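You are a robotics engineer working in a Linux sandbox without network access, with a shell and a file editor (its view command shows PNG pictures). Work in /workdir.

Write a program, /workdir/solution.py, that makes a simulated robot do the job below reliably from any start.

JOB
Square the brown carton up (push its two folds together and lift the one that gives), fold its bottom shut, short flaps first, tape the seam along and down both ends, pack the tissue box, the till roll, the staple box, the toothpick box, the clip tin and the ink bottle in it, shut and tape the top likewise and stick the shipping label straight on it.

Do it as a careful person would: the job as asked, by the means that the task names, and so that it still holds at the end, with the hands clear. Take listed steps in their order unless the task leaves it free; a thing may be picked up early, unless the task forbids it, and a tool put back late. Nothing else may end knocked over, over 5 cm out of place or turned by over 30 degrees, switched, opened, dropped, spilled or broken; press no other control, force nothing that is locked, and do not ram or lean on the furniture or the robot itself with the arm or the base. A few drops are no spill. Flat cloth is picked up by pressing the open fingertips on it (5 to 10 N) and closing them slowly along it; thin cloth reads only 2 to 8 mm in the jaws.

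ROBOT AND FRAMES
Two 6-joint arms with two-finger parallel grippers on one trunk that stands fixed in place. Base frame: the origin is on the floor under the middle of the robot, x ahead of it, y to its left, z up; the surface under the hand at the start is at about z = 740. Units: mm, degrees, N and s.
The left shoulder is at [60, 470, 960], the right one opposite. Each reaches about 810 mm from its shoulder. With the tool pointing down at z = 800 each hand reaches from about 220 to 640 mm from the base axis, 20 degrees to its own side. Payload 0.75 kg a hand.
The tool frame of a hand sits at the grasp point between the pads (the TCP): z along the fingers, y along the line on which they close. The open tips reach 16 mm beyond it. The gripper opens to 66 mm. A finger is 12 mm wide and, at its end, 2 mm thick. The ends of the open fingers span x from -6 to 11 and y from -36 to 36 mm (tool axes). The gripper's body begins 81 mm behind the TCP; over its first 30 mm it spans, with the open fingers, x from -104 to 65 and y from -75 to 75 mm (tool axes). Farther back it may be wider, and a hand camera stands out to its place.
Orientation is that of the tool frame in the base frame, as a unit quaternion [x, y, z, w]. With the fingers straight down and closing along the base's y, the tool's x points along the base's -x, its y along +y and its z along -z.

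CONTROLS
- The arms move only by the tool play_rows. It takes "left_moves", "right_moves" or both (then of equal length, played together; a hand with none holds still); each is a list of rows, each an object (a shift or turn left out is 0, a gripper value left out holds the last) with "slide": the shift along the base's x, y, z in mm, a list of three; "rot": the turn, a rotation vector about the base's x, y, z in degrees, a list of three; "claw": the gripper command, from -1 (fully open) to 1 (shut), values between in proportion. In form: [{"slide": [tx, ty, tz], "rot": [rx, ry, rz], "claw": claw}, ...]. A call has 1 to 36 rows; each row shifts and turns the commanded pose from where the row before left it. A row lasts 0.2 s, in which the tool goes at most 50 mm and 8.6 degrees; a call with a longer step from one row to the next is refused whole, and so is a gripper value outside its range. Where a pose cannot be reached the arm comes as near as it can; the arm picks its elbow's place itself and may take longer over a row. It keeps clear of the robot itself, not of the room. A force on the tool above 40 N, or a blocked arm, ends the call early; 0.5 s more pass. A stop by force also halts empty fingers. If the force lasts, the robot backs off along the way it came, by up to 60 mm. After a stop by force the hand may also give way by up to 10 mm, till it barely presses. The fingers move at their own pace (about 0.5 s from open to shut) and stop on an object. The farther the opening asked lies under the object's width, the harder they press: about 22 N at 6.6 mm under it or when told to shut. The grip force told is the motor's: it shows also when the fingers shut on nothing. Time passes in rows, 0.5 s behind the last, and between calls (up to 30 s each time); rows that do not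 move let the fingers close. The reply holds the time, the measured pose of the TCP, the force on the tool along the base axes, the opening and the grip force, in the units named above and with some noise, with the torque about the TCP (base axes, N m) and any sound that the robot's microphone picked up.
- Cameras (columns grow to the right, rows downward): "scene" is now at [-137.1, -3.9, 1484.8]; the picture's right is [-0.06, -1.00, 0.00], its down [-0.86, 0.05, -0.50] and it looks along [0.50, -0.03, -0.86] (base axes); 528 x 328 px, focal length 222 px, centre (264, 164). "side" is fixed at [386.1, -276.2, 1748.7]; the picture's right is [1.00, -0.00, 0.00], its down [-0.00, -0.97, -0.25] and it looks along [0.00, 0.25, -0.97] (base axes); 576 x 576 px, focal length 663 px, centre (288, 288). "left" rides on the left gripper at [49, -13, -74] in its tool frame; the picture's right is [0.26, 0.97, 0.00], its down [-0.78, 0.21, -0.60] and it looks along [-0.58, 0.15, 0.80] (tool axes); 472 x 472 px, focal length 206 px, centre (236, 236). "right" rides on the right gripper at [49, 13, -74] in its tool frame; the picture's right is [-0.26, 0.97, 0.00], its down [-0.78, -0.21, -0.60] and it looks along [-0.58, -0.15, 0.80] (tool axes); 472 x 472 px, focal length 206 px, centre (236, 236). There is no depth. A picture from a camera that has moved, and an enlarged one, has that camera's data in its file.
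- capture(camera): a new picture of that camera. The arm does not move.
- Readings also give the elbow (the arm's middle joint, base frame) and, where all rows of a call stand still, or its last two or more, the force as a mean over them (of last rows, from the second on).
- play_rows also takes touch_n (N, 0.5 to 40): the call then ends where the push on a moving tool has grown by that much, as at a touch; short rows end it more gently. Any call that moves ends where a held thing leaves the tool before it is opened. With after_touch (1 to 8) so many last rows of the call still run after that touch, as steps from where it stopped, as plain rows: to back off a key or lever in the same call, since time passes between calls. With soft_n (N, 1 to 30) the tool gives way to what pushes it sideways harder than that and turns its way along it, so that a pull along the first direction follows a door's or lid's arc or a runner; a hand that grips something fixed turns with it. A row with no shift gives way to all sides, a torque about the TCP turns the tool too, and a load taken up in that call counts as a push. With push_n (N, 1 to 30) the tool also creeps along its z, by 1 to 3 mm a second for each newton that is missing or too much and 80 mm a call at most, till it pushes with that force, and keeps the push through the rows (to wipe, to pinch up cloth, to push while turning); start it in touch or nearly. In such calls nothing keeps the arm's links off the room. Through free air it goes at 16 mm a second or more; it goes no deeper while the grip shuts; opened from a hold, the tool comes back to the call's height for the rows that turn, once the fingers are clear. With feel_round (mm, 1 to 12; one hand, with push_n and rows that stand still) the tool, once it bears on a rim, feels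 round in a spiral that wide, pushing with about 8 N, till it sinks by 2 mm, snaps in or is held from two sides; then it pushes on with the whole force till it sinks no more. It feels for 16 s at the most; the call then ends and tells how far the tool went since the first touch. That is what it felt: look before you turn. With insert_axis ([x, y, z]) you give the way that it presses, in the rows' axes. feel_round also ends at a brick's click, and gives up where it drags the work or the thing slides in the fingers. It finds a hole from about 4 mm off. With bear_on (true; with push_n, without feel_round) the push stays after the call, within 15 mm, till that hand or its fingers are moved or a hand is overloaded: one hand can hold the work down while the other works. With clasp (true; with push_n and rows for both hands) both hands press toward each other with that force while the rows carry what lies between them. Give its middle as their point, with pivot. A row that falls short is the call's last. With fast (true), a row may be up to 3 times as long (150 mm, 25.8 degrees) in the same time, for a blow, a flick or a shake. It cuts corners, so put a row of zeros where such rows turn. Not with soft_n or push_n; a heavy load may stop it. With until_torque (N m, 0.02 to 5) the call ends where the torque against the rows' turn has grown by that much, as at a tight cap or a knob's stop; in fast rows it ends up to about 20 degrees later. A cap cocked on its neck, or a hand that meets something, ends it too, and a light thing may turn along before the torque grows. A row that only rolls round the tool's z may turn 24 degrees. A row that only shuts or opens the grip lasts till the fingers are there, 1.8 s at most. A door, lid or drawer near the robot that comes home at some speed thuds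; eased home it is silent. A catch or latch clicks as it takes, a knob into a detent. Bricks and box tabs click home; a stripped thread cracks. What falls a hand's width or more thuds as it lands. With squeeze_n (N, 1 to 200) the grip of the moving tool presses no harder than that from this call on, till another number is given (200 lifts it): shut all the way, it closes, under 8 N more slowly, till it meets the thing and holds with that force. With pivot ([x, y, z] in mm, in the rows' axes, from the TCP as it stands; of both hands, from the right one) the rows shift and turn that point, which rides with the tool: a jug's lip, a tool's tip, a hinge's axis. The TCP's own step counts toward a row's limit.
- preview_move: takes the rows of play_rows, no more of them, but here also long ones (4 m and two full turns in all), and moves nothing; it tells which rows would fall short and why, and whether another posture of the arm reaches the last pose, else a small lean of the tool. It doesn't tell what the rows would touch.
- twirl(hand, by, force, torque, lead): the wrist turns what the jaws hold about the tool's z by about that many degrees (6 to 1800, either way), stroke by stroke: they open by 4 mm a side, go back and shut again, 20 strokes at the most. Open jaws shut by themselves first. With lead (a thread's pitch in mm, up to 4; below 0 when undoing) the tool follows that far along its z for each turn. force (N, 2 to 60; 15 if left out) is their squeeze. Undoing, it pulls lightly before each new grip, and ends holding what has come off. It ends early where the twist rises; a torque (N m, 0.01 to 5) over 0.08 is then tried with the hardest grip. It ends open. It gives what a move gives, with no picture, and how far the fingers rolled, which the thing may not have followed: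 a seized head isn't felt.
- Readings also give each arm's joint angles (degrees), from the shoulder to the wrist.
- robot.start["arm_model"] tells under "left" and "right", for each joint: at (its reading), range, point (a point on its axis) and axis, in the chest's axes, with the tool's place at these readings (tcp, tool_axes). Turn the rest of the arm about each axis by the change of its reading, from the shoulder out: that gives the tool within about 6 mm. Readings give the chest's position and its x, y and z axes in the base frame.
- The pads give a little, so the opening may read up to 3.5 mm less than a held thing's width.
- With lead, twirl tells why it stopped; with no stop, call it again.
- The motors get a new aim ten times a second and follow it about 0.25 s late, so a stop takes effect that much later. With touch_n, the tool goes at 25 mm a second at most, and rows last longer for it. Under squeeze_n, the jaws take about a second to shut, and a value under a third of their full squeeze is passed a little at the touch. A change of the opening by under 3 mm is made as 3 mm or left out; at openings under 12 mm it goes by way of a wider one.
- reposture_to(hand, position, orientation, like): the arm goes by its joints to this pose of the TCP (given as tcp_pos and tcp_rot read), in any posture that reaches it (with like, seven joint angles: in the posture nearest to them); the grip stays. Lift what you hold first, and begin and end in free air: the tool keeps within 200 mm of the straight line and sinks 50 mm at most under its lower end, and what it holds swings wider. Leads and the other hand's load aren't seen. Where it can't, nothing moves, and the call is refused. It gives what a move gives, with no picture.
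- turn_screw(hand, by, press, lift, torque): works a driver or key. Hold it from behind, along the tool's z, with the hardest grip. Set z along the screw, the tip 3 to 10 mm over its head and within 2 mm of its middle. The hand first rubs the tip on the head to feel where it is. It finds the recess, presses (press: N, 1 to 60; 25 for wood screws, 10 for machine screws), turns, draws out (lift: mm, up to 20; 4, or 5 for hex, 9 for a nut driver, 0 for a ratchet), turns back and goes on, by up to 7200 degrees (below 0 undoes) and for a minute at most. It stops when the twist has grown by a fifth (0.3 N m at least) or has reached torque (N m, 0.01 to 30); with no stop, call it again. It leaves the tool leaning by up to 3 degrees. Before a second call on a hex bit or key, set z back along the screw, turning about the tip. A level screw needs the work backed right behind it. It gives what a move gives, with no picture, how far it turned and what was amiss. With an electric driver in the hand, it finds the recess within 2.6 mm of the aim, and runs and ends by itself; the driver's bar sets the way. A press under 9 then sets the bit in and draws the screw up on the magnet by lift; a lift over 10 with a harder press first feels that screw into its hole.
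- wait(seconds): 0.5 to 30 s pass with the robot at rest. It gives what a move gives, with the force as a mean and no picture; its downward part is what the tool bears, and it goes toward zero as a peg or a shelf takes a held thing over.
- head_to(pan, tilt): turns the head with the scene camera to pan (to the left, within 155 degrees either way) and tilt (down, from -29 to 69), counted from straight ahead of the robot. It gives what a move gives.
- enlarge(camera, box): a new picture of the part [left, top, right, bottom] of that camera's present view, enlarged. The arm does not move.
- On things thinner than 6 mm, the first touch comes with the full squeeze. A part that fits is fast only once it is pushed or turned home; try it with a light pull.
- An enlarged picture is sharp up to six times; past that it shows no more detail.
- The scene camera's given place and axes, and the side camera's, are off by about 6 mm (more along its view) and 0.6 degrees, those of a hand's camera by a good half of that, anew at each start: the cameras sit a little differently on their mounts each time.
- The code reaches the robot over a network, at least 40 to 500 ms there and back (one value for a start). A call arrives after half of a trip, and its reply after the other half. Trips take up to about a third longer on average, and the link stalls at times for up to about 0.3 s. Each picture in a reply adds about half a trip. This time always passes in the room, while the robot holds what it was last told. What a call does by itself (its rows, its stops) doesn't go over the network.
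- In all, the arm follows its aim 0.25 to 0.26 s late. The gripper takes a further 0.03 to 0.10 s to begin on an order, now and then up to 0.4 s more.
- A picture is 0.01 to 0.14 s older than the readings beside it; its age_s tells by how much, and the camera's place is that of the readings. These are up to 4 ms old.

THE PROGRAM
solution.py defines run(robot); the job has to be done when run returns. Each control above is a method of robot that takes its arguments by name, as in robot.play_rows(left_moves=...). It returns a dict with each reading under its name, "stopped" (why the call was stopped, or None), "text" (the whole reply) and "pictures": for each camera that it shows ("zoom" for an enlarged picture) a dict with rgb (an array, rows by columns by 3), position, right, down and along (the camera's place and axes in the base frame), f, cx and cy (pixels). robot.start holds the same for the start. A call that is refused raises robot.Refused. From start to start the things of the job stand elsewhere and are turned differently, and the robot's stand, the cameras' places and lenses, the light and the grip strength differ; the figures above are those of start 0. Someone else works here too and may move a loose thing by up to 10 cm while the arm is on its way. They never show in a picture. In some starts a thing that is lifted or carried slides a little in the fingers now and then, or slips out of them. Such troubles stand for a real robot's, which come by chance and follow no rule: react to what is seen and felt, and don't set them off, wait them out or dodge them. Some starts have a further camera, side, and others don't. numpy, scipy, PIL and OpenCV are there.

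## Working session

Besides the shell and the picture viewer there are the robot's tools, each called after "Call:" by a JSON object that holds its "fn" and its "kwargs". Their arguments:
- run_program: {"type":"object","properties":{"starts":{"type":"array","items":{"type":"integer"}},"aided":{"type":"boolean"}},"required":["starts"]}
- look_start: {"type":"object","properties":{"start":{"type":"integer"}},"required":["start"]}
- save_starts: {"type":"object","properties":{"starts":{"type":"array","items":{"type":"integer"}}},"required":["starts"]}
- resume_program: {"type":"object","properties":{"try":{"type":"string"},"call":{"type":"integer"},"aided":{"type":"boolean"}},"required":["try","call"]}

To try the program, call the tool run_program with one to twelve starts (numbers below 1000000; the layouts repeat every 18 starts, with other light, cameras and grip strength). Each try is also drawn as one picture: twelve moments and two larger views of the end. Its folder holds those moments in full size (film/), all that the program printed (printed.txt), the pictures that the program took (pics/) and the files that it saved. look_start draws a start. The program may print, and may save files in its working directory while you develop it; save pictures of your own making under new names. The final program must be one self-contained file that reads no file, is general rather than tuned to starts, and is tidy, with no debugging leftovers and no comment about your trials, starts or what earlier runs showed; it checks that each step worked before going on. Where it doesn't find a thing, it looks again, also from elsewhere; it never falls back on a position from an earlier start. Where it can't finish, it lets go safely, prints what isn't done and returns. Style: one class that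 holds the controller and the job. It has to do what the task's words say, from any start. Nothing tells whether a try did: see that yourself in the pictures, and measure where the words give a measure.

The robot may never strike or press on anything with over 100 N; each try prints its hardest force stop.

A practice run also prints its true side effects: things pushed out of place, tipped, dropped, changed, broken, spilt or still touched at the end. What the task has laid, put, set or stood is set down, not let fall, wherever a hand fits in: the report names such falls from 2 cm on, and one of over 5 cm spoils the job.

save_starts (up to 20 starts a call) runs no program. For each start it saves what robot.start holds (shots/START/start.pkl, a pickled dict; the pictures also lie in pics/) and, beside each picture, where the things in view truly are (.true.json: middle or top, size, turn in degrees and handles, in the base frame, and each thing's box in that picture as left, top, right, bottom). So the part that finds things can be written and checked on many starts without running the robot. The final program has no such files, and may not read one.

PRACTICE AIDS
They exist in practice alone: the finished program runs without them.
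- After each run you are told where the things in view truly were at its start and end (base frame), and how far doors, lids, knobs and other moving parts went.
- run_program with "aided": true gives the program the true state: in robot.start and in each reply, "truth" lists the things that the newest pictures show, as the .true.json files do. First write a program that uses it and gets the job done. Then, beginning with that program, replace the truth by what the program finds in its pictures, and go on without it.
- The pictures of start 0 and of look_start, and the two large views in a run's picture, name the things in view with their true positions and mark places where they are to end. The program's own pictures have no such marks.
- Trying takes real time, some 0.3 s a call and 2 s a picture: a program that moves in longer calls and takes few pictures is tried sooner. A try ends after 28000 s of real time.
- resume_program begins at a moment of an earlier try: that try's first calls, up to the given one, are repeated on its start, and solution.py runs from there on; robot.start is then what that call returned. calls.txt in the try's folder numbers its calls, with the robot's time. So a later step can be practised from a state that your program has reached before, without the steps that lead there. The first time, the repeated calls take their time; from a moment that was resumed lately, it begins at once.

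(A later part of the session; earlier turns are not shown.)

```bash
cd /workdir && ls && wc -l src/* tools/*
```

```text
__pycache__
b.sh
e.py
kin.py
lib0.py
old
out
pics
runs
shots
solution.py
src
start0
tools
v.sh
  201 src/1_math.py
  318 src/2_sight.py
  253 src/3_motion.py
   93 src/4_look.py
  172 src/5_square.py
   97 src/6_fold.py
  151 src/7_tape.py
  104 src/8_pack.py
  171 src/dev.py
   13 tools/L.py
   83 tools/cal1.py
   22 tools/cal2.py
   36 tools/cal3.py
   29 tools/cal4.py
   14 tools/k.py
   14 tools/kin.py
   66 tools/lay.py
   14 tools/mont.py
   14 tools/ov.py
   21 tools/top.py
   32 tools/u.py
 1918 total
```

```bash
cd /workdir && cat src/1_math.py src/2_sight.py
```

```text
import math
from collections import namedtuple
from contextlib import suppress
from itertools import cycle, product

import cv2
import numpy as np
from scipy.ndimage import gaussian_filter1d
from scipy.optimize import least_squares
from scipy.spatial.distance import cdist
from scipy.spatial.transform import Rotation

HANDS = ("left", "right")
TABLE = 740.0
TIP = 16.0


def vec(*v):
    return np.array(v, float)


X, Y, Z = np.eye(3)
TOE, HEEL = vec(-6, 0, TIP), vec(6, 0, TIP)


def norm(v):
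    return float(np.linalg.norm(v))


def unit(v):
    return np.asarray(v, float) / np.linalg.norm(v)


def cos(a):
    return math.cos(math.radians(a))


def sin(a):
    return math.sin(math.radians(a))


def heading(v):
    return math.degrees(math.atan2(v[1], v[0]))


def wrap(a, period=360.0):
    return (a + period / 2) % period - period / 2


def turn(v):
    """Rotation matrix of a rotation vector in degrees."""
    return cv2.Rodrigues(np.radians(np.asarray(v, float)))[0]


def turn_of(R):
    return np.degrees(Rotation.from_matrix(R).as_rotvec())


def Rx(a):
    c, s = cos(a), sin(a)
    return np.array([[1, 0, 0], [0, c, -s], [0, s, c]])


def Ry(a):
    c, s = cos(a), sin(a)
    return np.array([[c, 0, s], [0, 1, 0], [-s, 0, c]])


def Rz(a):
    c, s = cos(a), sin(a)
    return np.array([[c, -s, 0], [s, c, 0], [0, 0, 1]])


def axes(z, y):
    """The frame with this z axis whose y axis is nearest to y."""
    z = unit(z)
    y = unit(y - z * (y @ z))
    return np.column_stack([np.cross(y, z), y, z])


def leaning(toward, tilt, y):
    """Tool axes that point down and, by the tilt, along a level direction."""
    return axes(toward * sin(tilt) - Z * cos(tilt), y)


def tip_at(p, R, point=(0, 0, TIP)):
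    """The tool pose that has a point of the tool at p."""
    return p - R @ point, R


def moved(pose, by):
    return pose[0] + by, pose[1]


def backed(pose, by):
    return moved(pose, -by * pose[1][:, 2])


# Arm kinematics. A posture is the six moving joints in degrees.

UPPER = math.hypot(60, 300)
UPPER_BEND = math.degrees(math.atan2(60, 300))
FORE = 300.0
PALM = 199.7
JOINT_RANGE = np.array([[-175, 175], [-104, 70], [2, 178], [-175, 175], [-105, 126], [-175, 175]], float)
PARK = vec(-15, -17, 108, 0, 89, 0)
JOINT_FRICTION = vec(0.22, 0.55, 0.42, 0.3, 0.14, 0.28)
JOINT_STIFFNESS = vec(70, 215, 190, 25, 70, 10) * 1000 * math.pi / 180


def side(hand):
    return 1 if hand == "right" else -1


def shoulder(hand):
    return vec(60, -470 * side(hand), 960)


def chain(hand, q, foot=np.eye(3)):
    """Elbow, wrist, TCP and tool axes of a posture; foot is the tilt of the arm's mount."""
    g = side(hand)
    waist = foot @ Rz(g * q[0])
    elbow = shoulder(hand) + waist @ Ry(q[1]) @ vec(60, 0, 300)
    fore = waist @ Ry(q[1] + q[2] - 90)
    wrist = elbow + fore[:, 0] * FORE
    R = fore @ Rx(g * q[3]) @ Ry(q[4]) @ Rx(g * q[5]) @ Ry(90)
    return elbow, wrist, wrist + R[:, 2] * PALM, R


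def inverse(hand, p, R, near=None, foot=np.eye(3)):
    """The posture for a tool pose (the one nearest to near), or None out of reach."""
    g = side(hand)
    d, R = (p - R[:, 2] * PALM - shoulder(hand)) @ foot, foot.T @ R
    span = norm(d)
    if not 20 < span < UPPER + FORE - 0.5:
        return None
    lift = math.degrees(math.acos((UPPER ** 2 + span ** 2 - FORE ** 2) / (2 * UPPER * span)))
    bend = 180 - math.degrees(math.acos((UPPER ** 2 + FORE ** 2 - span ** 2) / (2 * UPPER * FORE)))
    q1 = math.degrees(math.atan2(math.hypot(d[0], d[1]), d[2])) - lift - UPPER_BEND
    q2 = bend + UPPER_BEND
    M = (Rz(heading(d)) @ Ry(q1 + q2 - 90)).T @ R @ Ry(-90)
    q = vec(g * heading(d), q1, q2, g * heading((-M[2, 0], M[1, 0])),
            math.degrees(math.acos(max(-1, min(1, M[0, 0])))), g * heading((M[0, 2], M[0, 1])))
    if near is None:
        return q
    both = [q, q * (1, 1, 1, 1, -1, 1) + (0, 0, 0, 180, 0, 180)]
    return min((near + wrap(c - near) for c in both), key=lambda c: np.abs(c - near).sum())


def margin(q):
    """Degrees that are left to the nearest joint limit."""
    return -99.0 if q is None else float(min((q - JOINT_RANGE[:, 0]).min(), (JOINT_RANGE[:, 1] - q).min()))


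def sag(hand, q):
    """How far the soft joints give under the arm's own weight."""
    elbow, wrist, tcp, _ = chain(hand, q)
    out = Rz(side(hand) * q[0])[:, 0]
    e, w, t = ((p - shoulder(hand)) @ out for p in (elbow, wrist, tcp))
    return vec(0, (e + 1.2 * w + 0.8 * t) * 0.95e-3, (1.2 * (w - e) + 0.8 * (t - e)) * 0.92e-3, 0, 0, 0)


def wind_up(hand, q, force, point):
    """How far the joints' commands must lead for a point of the tool to exert a force."""
    g = side(hand)
    elbow, wrist, tcp, R = chain(hand, q)
    across = Rz(g * q[0])[:, 1]
    fore = unit(wrist - elbow)
    pivots = np.array([shoulder(hand), shoulder(hand), elbow, wrist, wrist, wrist])
    spins = np.array([g * Z, across, across, g * fore, turn(g * q[3] * fore) @ across, g * R[:, 2]])
    return np.cross(spins, tcp + R @ point - pivots) @ force / JOINT_STIFFNESS


def slack(q):
    """Degrees that are left to a joint limit, a stretched or folded elbow or a straight wrist."""
    return -99.0 if q is None else min(margin(q), q[2] - 24, 168 - q[2], q[4] - 8)


def hand_balls(hand, opening):
    """Balls that fill the gripper, in the tool's axes; the first FINGER_BALLS fill the fingers' ends."""
    finger = ((3.5, 2, 12, 3), (6.5, 5, 0, 4.5), (9.5, 9, -14, 6.5), (12.5, 13.5, -30, 9), (16, 18, -50, 12),
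              (14, 18, -68, 12))
    return np.array([(i * x, j * (opening / 2 + y), z, r) for x, y, z, r in finger for i in (-1, 1) for j in (-1, 1)]
                    + [(x, y, -87, 13) for x in (-7, 7) for y in range(-63, 64, 21)]
                    + [(-12, 0, -116, 24), (-52, 0, -116, 18), (-90, 0, -120, 29), (50, 13 * side(hand), -80, 14),
                       (35, 13 * side(hand), -95, 10), (0, 0, -150, 31), (0, 0, -180, 33), (0, 0, -205, 33)])


FINGER_BALLS = 16


def arm_balls(hand, q, foot, tool):
    """The balls of a tool, and of the arm that holds it, in the base frame."""
    elbow, wrist, tcp, R = chain(hand, q, foot)
    part = np.linspace(0.15, 1, 7)[:, None]
    middles = np.vstack([tcp + tool[:, :3] @ R.T, wrist + (elbow - wrist) * part,
                         shoulder(hand) + (elbow - shoulder(hand)) * part[1::2]])
    return np.column_stack([middles, np.r_[tool[:, 3], [34] * 7, [45] * 3]])


Trouble = RuntimeError


# Shapes. A block is (axes, middle, half sizes); balls are rows of x, y, z, radius.

LONG, SHORT, FLAP, BOARD = 105.0, 80.0, 80.0, 3.5
HINGE = (50.5, 47.0, 50.5, 47.0)
FRONT, RIGHT, BACK, LEFT = range(4)


Box = namedtuple("Box", "middle R corner upper lower", defaults=(90.0, (0, 0, 0, 0), (0, 0, 0, 0)))


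def panels(box):
    """The carton's blocks: wall, upper flap and lower flap of each side. Flaps count inward."""
    a, b = X * LONG, Rz(box.corner)[:, 0] * SHORT
    blocks = []
    for k, (at, along) in enumerate(((-b, a), (a, b), (b, -a), (-a, -b))):
        S, half = box.R @ Rz(heading(along)), norm(along)
        at = box.middle + box.R @ at - S[:, 1] * BOARD / 2
        blocks.append((S, at, vec(half, BOARD / 2, HINGE[k])))
        for end, fold in ((1, box.upper[k]), (-1, box.lower[k])):
            F = S @ Rx(-end * fold)
            blocks.append((F, at + end * (S[:, 2] * HINGE[k] + F[:, 2] * FLAP / 2), vec(half - 3, BOARD / 2, FLAP / 2)))
    return blocks


def lying(x, y, yaw, corner=2.0):
    """The carton lying on its front wall, whose middle is at x, y."""
    R = Rz(yaw) @ Rx(90)
    return Box(vec(x, y, TABLE + BOARD) + R @ Rz(corner)[:, 0] * SHORT, R, corner)


def upright(x, y, yaw, corner=90.0):
    return Box(vec(x, y, TABLE + HINGE[FRONT] + FLAP), Rz(yaw), corner)


def flat_carton(*place):
    return panels(lying(*place))


def on_flap(box, k, along, out, fold=None):
    """A point in an upper flap at some fold, and the flap's axes: along the hinge, inward, outward."""
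    F, middle, _ = panels(box if fold is None else box._replace(upper=(fold,) * 4))[3 * k + 1]
    return middle + F @ (along, 0, out - FLAP / 2), F


def pinching(box, k, along, out, slant, flip, fold=None):
    """The tool pose that has an upper flap between the fingertips; the tool slants along the hinge."""
    p, F = on_flap(box, k, along, out, fold)
    return tip_at(p, F @ leaning(X, slant, flip * Y))


def standing(x, y, yaw, size, foot=TABLE):
    return Rz(yaw), vec(x, y, foot + size[2] / 2), vec(*size) / 2


def round_thing(x, y, radius, height, foot):
    return [standing(x, y, yaw, (1.92 * radius, 0.8 * radius, height), foot) for yaw in (0, 45, 90, 135)]


# Goods, in the order of packing: size, width and depth of the grip, and the berth in the carton, which is a place
# (x, y, yaw, height of the foot) and the tool's tilt.
Good = namedtuple("Good", "size width depth berth tilt")
GOODS = {"tissue box": Good((70, 46, 40), 46, 17, (-61, -6, 0, 0), -17),
         "toothpick box": Good((60, 34, 30), 34, 15, (58, -4, 180, 0), -14),
         "staple box": Good((64, 38, 26), 38, 15, (58, -4, 5, 30), 27),
         "clip tin": Good((48, 48, 28), 48, 16, (-61, -5, 173, 40), 23),
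         "ink bottle": Good((32, 32, 63), 18, 12, (-2, 41, 240, -3), -16),
         "till roll": Good((45, 45, 57), 45, 18, (6, -49, 260, -2), 16)}


def is_round(name):
    return GOODS[name].size[0] == GOODS[name].size[1]


def good_blocks(name, x, y, yaw, foot):
    size = GOODS[name].size
    return round_thing(x, y, size[0] / 2, size[2], foot) if is_round(name) else [standing(x, y, yaw, size, foot)]


def good_balls(name, x, y, yaw, foot):
    a, b, c = GOODS[name].size
    r = min(b, c) / 2
    return carried(np.array([(i * (a / 2 - r), j * (b / 2 - r), r, r + 2) for i in (-1, 1) for j in (-1, 1)]),
                   vec(x, y, foot), Rz(yaw))


def taking(name, x, y, yaw, foot, tilt):
    """The tool pose that has one of the goods between the fingertips."""
    return tip_at(vec(x, y, foot + GOODS[name].size[2] - GOODS[name].depth), Rz(yaw) @ leaning(X, tilt, Y))


# The tape gun's axes: x toward its nose, y against the way it tapes, z away from the side on which it lies.
GRIP, ROLLER, REEL, NOSE = vec(-90, -17, 0), vec(141.5, -50, 0), vec(43, 7.5, 0), vec(153.5, -50, -29)
GUN_MIDDLE, GUN_WEIGHT = vec(20, -8, 0), 4.0
GUN_BALLS = np.array([(*(REEL + Rz(a)[:, 0] * 30), 29) for a in range(0, 360, 45)] + [(x, -17, 0, 14) for x in (-140, -40)]
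                     + [(x, y, z, 12) for x, y in (ROLLER[:2], (118, -28), (105, -45)) for z in (-17, 0, 17)])

# The gun's way past the hand that holds the seam: the roller's place along and over the carton's top, the gun's
# lean, and how far it keeps behind the seam. Taping: the roller's place, the gun's lean, and its push ahead and down.
PASSING = ((140, 60, 12, 45), (30, 50, 12, 45), (-50, 42, 12, 45), (-138, 30, 12, 25), (-142, -10, 8, 10), (-138, -62, 3, 0))
UP_THE_END = ((-120.5, -62, 3, 2.5, 0), (-120.5, -60, 3, 2.5, 0), (-120.5, -32, 3, 2.5, 0), (-120.5, -5, 4, 2.5, 0))
OVER_THE_EDGE = ((-118, 6, 5, 2, 0), (-110, 14, 6, 1.2, 0), (-98, 15, 7, 0.3, 0))
ONTO_THE_SEAM = ((-96, 12, 7, 0, 3), (-93, 12, 7, 0, 7), (-91, 12, 7, 0, 11))
ALONG_THE_SEAM = ((-60, 12, 8, 0, 11), (-20, 12, 8, 0, 11), (25, 12, 12, 0, 9), (70, 12, 20, 0, 7))
TO_THE_EDGE = ((92, 12, 40, 0, 5), (96, 12, 58, 0, 4), (100, 12, 60, 0, 4))
ROUND_THE_EDGE = ((130, 14, 66, 0, 0), (138, 0, 74, 0, 0), (136, -22, 80, 0, 0))
DOWN_THE_END = ((120.5, -22, 80, -1.5, 0), (120.5, -22, 80, -4, 0), (120.5, -35, 80, -4, 0), (120.5, -48, 80, -4, 0),
                (120.5, -60, 80, -4, 0))


def gun_blocks(p, R):
    parts = [standing(-93, -17, 0, (130, 22, 40), -20), *round_thing(*REEL[:2], 55, 54, -29),
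             *round_thing(*ROLLER[:2], 12, 54, -29), standing(112, -32, 0, (36, 30, 54), -29)]
    return [(R @ S, p + R @ middle, half) for S, middle, half in parts]


def holding_gun(p, R, angle, back=0.0, high=0.0, give=0.0):
    """The tool pose that holds the gun at p, R by its handle, with the fingers at an angle to it."""
    return tip_at(p + R @ (GRIP + (-back, 0, 7 + high)), R @ Rz(give) @ axes(vec(cos(angle), 0, -sin(angle)), Y), (0, 0, 3))


def border(a, b):
    """Points along the border of a rectangle with these half sides."""
    return np.array([(x, y) for x in np.linspace(-a, a, 2 + int(a / 8)) for y in np.linspace(-b, b, 2 + int(b / 8))
                     if abs(x) == a or abs(y) == b])


def carried(balls, p, R):
    return np.column_stack([p + balls[:, :3] @ R.T, balls[:, 3]])


# Squaring up: the corner's angle, how far the front wall is lifted, the hands' tilts, and their push.
SQUARING = ((2, 0, 26, 33, 0), (7, 0, 26, 33, 15), (16, 0, 26, 32, 13), (28, 0, 26, 30, 7), (42, 0, 26, 28, 4),
            (55, 0, 26, 26, 3), (60, 5, 27, 25, 2), (70, 12, 30, 25, 2), (80, 20, 35, 25, 2), (90, 26, 42, 25, 2),
            (100, 30, 48, 25, 2), (110, 34, 52, 26, 2), (120, 42, 54, 30, 2), (130, 53, 56, 40, 2),
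            (135, 57, 58, 45, 2))
EASING = ((130, 53, 56, 40, 1), (120, 42, 54, 30, 1), (110, 32, 52, 25, 0.7), (100, 20, 48, 25, 0.7),
          (92, 8, 44, 25, 0.5), (85, 3, 42, 25, 0))
# Standing it up: how far it is rolled, and the part of its way that it has gone.
STANDING = ((0, 0), (15, 0.1), (30, 0.25), (45, 0.45), (60, 0.7), (75, 0.9), (90, 1))


def at_folds(place, corner, lift, left_tilt, right_tilt, off=0.0):
    """The tool poses that have the fingertips at the two folds of the lying carton."""
    u, v, _ = Rz(place[2]).T
    foot = vec(*place[:2], TABLE + BOARD) + u * LONG - v * 20
    left = foot - u * (2 * LONG * cos(lift) + off) + Z * 2 * LONG * sin(lift)
    right = foot + u * (2 * SHORT * cos(corner - lift) + off) + Z * 2 * SHORT * sin(corner - lift)
    return {"left": tip_at(left, leaning(u, left_tilt, v), TOE), "right": tip_at(right, leaning(-u, right_tilt, -v), TOE)}


def gaps(balls, blocks):
    """The distance from each ball to the nearest block."""
    R, middle, half = map(np.array, zip(*blocks))
    local = (balls[:, :3] @ np.concatenate(R, 1)).reshape(len(balls), -1, 3) - np.einsum("bi,bij->bj", middle, R)
    out = np.abs(local) - half
    return (np.linalg.norm(np.maximum(out, 0), axis=2) + np.minimum(out.max(2), 0)).min(1) - balls[:, 3]


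def apart(a, b):
    return (cdist(a[:, :3], b[:, :3]) - a[:, 3:] - b[:, 3]).min()


def first_hit(blocks, origin, directions):
    """The multiple of each direction at which its ray meets a block."""
    nearest = np.full(len(directions), np.inf)
    for R, middle, half in blocks:
        o, d = (origin - middle) @ R, directions @ R + 1e-12
        a, b = (-half - o) / d, (half - o) / d
        enter, leave = np.minimum(a, b).max(1), np.maximum(a, b).min(1)
        nearest = np.where((enter < leave) & (enter > 0), np.minimum(nearest, enter), nearest)
    return nearest


def edge_marks(blocks, step):
    """Points on the blocks' edges: the block's number, the point and the edge's direction in its axes."""
    which, points, directions = [], [], []
    for k, (_, _, half) in enumerate(blocks):
        for axis in np.flatnonzero(half > 5):
            run = np.linspace(3 - half[axis], half[axis] - 3, max(2, int(2 * half[axis] / step)))
            for signs in ((1, 1), (1, -1), (-1, 1), (-1, -1)):
                points.append(np.insert(signs, axis, 0) * half + np.outer(run, np.eye(3)[axis]))
                directions += [np.eye(3)[axis]] * len(run)
                which += [k] * len(run)
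    return np.array(which), np.vstack(points), np.array(directions)


def placed(blocks, which, points):
    R, middle, _ = map(np.array, zip(*blocks))
    return middle[which] + np.einsum("nij,nj->ni", R[which], points)


# Pictures. A view is a picture with its camera's place p and axes R (right, down, along).

View = namedtuple("View", "rgb p R f centre")


def view_of(picture):
    R = Rotation.from_matrix(np.column_stack([picture[k] for k in ("right", "down", "along")])).as_matrix()
    rgb = cv2.GaussianBlur(np.asarray(picture["rgb"], np.float32), (0, 0), 0.6)
    return View(rgb, vec(*picture["position"]), R, picture["f"], vec(picture["cx"], picture["cy"]) - 0.5)


def nudged(view, by):
    return view._replace(p=view.p + by[:3], R=turn(by[3:]) @ view.R)


def project(view, points):
    d = (points - view.p) @ view.R
    return view.centre + view.f * d[..., :2] / np.maximum(d[..., 2:], 1)


def rays(view, pixels):
    return np.concatenate([(pixels - view.centre) / view.f, np.ones_like(pixels[..., :1])], -1) @ view.R.T


def on_level(view, pixels, z):
    d = rays(view, pixels)
    return view.p + d * (z - view.p[2]) / d[..., 2:]


def shown(view, pixels, border=3):
    return ((pixels > border) & (pixels < 2 * view.centre - border)).all(-1)


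def sample(image, pixels):
    """The image's values at an array of pixels; 0 outside."""
    grid = np.clip(pixels, -9, 9999).astype(np.float32).reshape(-1, pixels.shape[-2], 2)
    return cv2.remap(image, grid, None, cv2.INTER_LINEAR).reshape(pixels.shape[:-1] + image.shape[2:])


def level_grid(middle, reach, z, step):
    """The points of a level square, with x along the rows and y along the columns."""
    run = np.arange(-reach, reach + step / 2, step)
    return np.stack(np.broadcast_arrays(middle[0] + run[:, None], middle[1] + run, z), -1)


def warmth(rgb):
    """About 0.18 on card and wood, about 0 on grey."""
    return (rgb[..., 0] - rgb[..., 2]) / (rgb.sum(-1) + 25)


def outline(view, blocks, step=8.0):
    """Points on the blocks' outline in a view, with the outward normals in the picture."""
    which, points, directions = edge_marks(blocks, step)
    at = project(view, placed(blocks, which, points))
    along = project(view, placed(blocks, which, points + directions)) - at
    normal = along[:, ::-1] * (-1, 1) / np.linalg.norm(along, axis=1, keepdims=True)
    a, b, far_a, far_b = (np.isfinite(first_hit(blocks, view.p, rays(view, at + k * normal)))
                          for k in (0.15, -0.15, 8, -8))
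    keep = (a != b) & (far_a != far_b) & shown(view, at)
    return which[keep], points[keep], np.where(a[:, None], -normal, normal)[keep]


def card_edges(view, at, normal, reach):
    """Where card gives way to grey along each normal, and whether it does."""
    run = np.arange(-reach - 3, reach + 3.1, 0.5)
    strip = sample(view.rgb, at[:, None] + run[:, None] * normal[:, None])
    warm = warmth(strip)
    fall = -gaussian_filter1d(warm, 1.5, axis=1, order=1)
    i, j = np.arange(len(at)), fall[:, 6:-6].argmax(1) + 6
    found = (warm[i, j - 6] - warm[i, j + 6] > 0.08) & (strip[i, j + 6].mean(1) > 0.3 * strip[i, j - 6].mean(1))
    a, b, c = fall[i, j - 1], fall[i, j], fall[i, j + 1]
    return at + normal * (run[j] + 0.5 * np.clip((a - c) / (2 * (a - 2 * b + c) - 1e-9), -1, 1))[:, None], found


def register(view, place):
    """The view moved till it sees the flat carton at a place, and that pose's covariance; or None."""
    blocks = flat_carton(*place)
    which, points, normal = outline(view._replace(centre=view.centre * 2), blocks, 16)
    if len(which) < 30:
        return None
    at = project(view, placed(blocks, which, points))
    probes = rays(view, np.array([at - 7 * normal, at + 7 * normal]))
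    turns = np.stack(np.meshgrid(*[np.arange(-12, 13, 2.0)] * 3), -1).reshape(-1, 3)
    turned = np.einsum("snj,tji->tsni", probes, Rotation.from_rotvec(np.radians(turns)).as_matrix())
    card = np.clip((warmth(view.rgb) - 0.09) / 0.05, -1, 1) * (view.rgb.mean(2) > 40)
    votes = sample(card, project(view, view.p + turned)).mean(2)
    by = np.r_[0, 0, 0, turns[np.argmax(votes[:, 0] - votes[:, 1])]]
    for reach in (10, 7, 5, 3, 3):
        which, points, normal = outline(nudged(view, by), blocks)
        if len(which) < 50:
            return None
        points = placed(blocks, which, points)
        edge, found = card_edges(view, project(nudged(view, by), points), normal, reach)

        def misses(x):
            return np.r_[((project(nudged(view, x), points) - edge) * normal).sum(1)[found], x[:3] / 25, x[3:] / 8]

        fit = least_squares(misses, by, loss="cauchy", f_scale=max(0.5, reach / 8))
        by = fit.x
    miss = np.abs(fit.fun[:-6])
    if (miss < 0.7).sum() < 60 or np.median(miss) > 0.3:
        return None
    return nudged(view, by), np.linalg.inv(fit.jac.T @ fit.jac)


def best_match(image, patterns):
    """The pattern that best matches an image somewhere: score, key, and the place of its middle."""
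    found = []
    for key, pattern in patterns.items():
        _, score, _, (col, row) = cv2.minMaxLoc(cv2.matchTemplate(image, pattern.astype(np.float32), cv2.TM_CCORR))
        found.append((score, key, (row + len(pattern) // 2, col + len(pattern) // 2)))
    return max(found)


def find_flat_carton(view):
    """The rough place of the flat carton in a view of the table, or None."""
    grid, around = level_grid((480, -150), 560, TABLE + 8, 4), level_grid((0, 0), 256, 0, 4)
    card = np.clip((warmth(sample(view.rgb, project(view, grid))) - 0.09) / 0.05, -1, 1)
    patterns = {}
    for yaw in range(-150, -29, 3):
        out = (np.abs(around @ Rz(yaw))[..., :2] - (185, 130)).max(2)
        inner, outer = out < 0, (out > 0) & (out < 20)
        patterns[yaw] = inner / inner.sum() - outer / outer.sum()
    score, yaw, cell = best_match(card, patterns)
    return np.r_[(grid[cell] - Rz(yaw)[:, 0] * SHORT)[:2], yaw] if score > 1.1 else None
```

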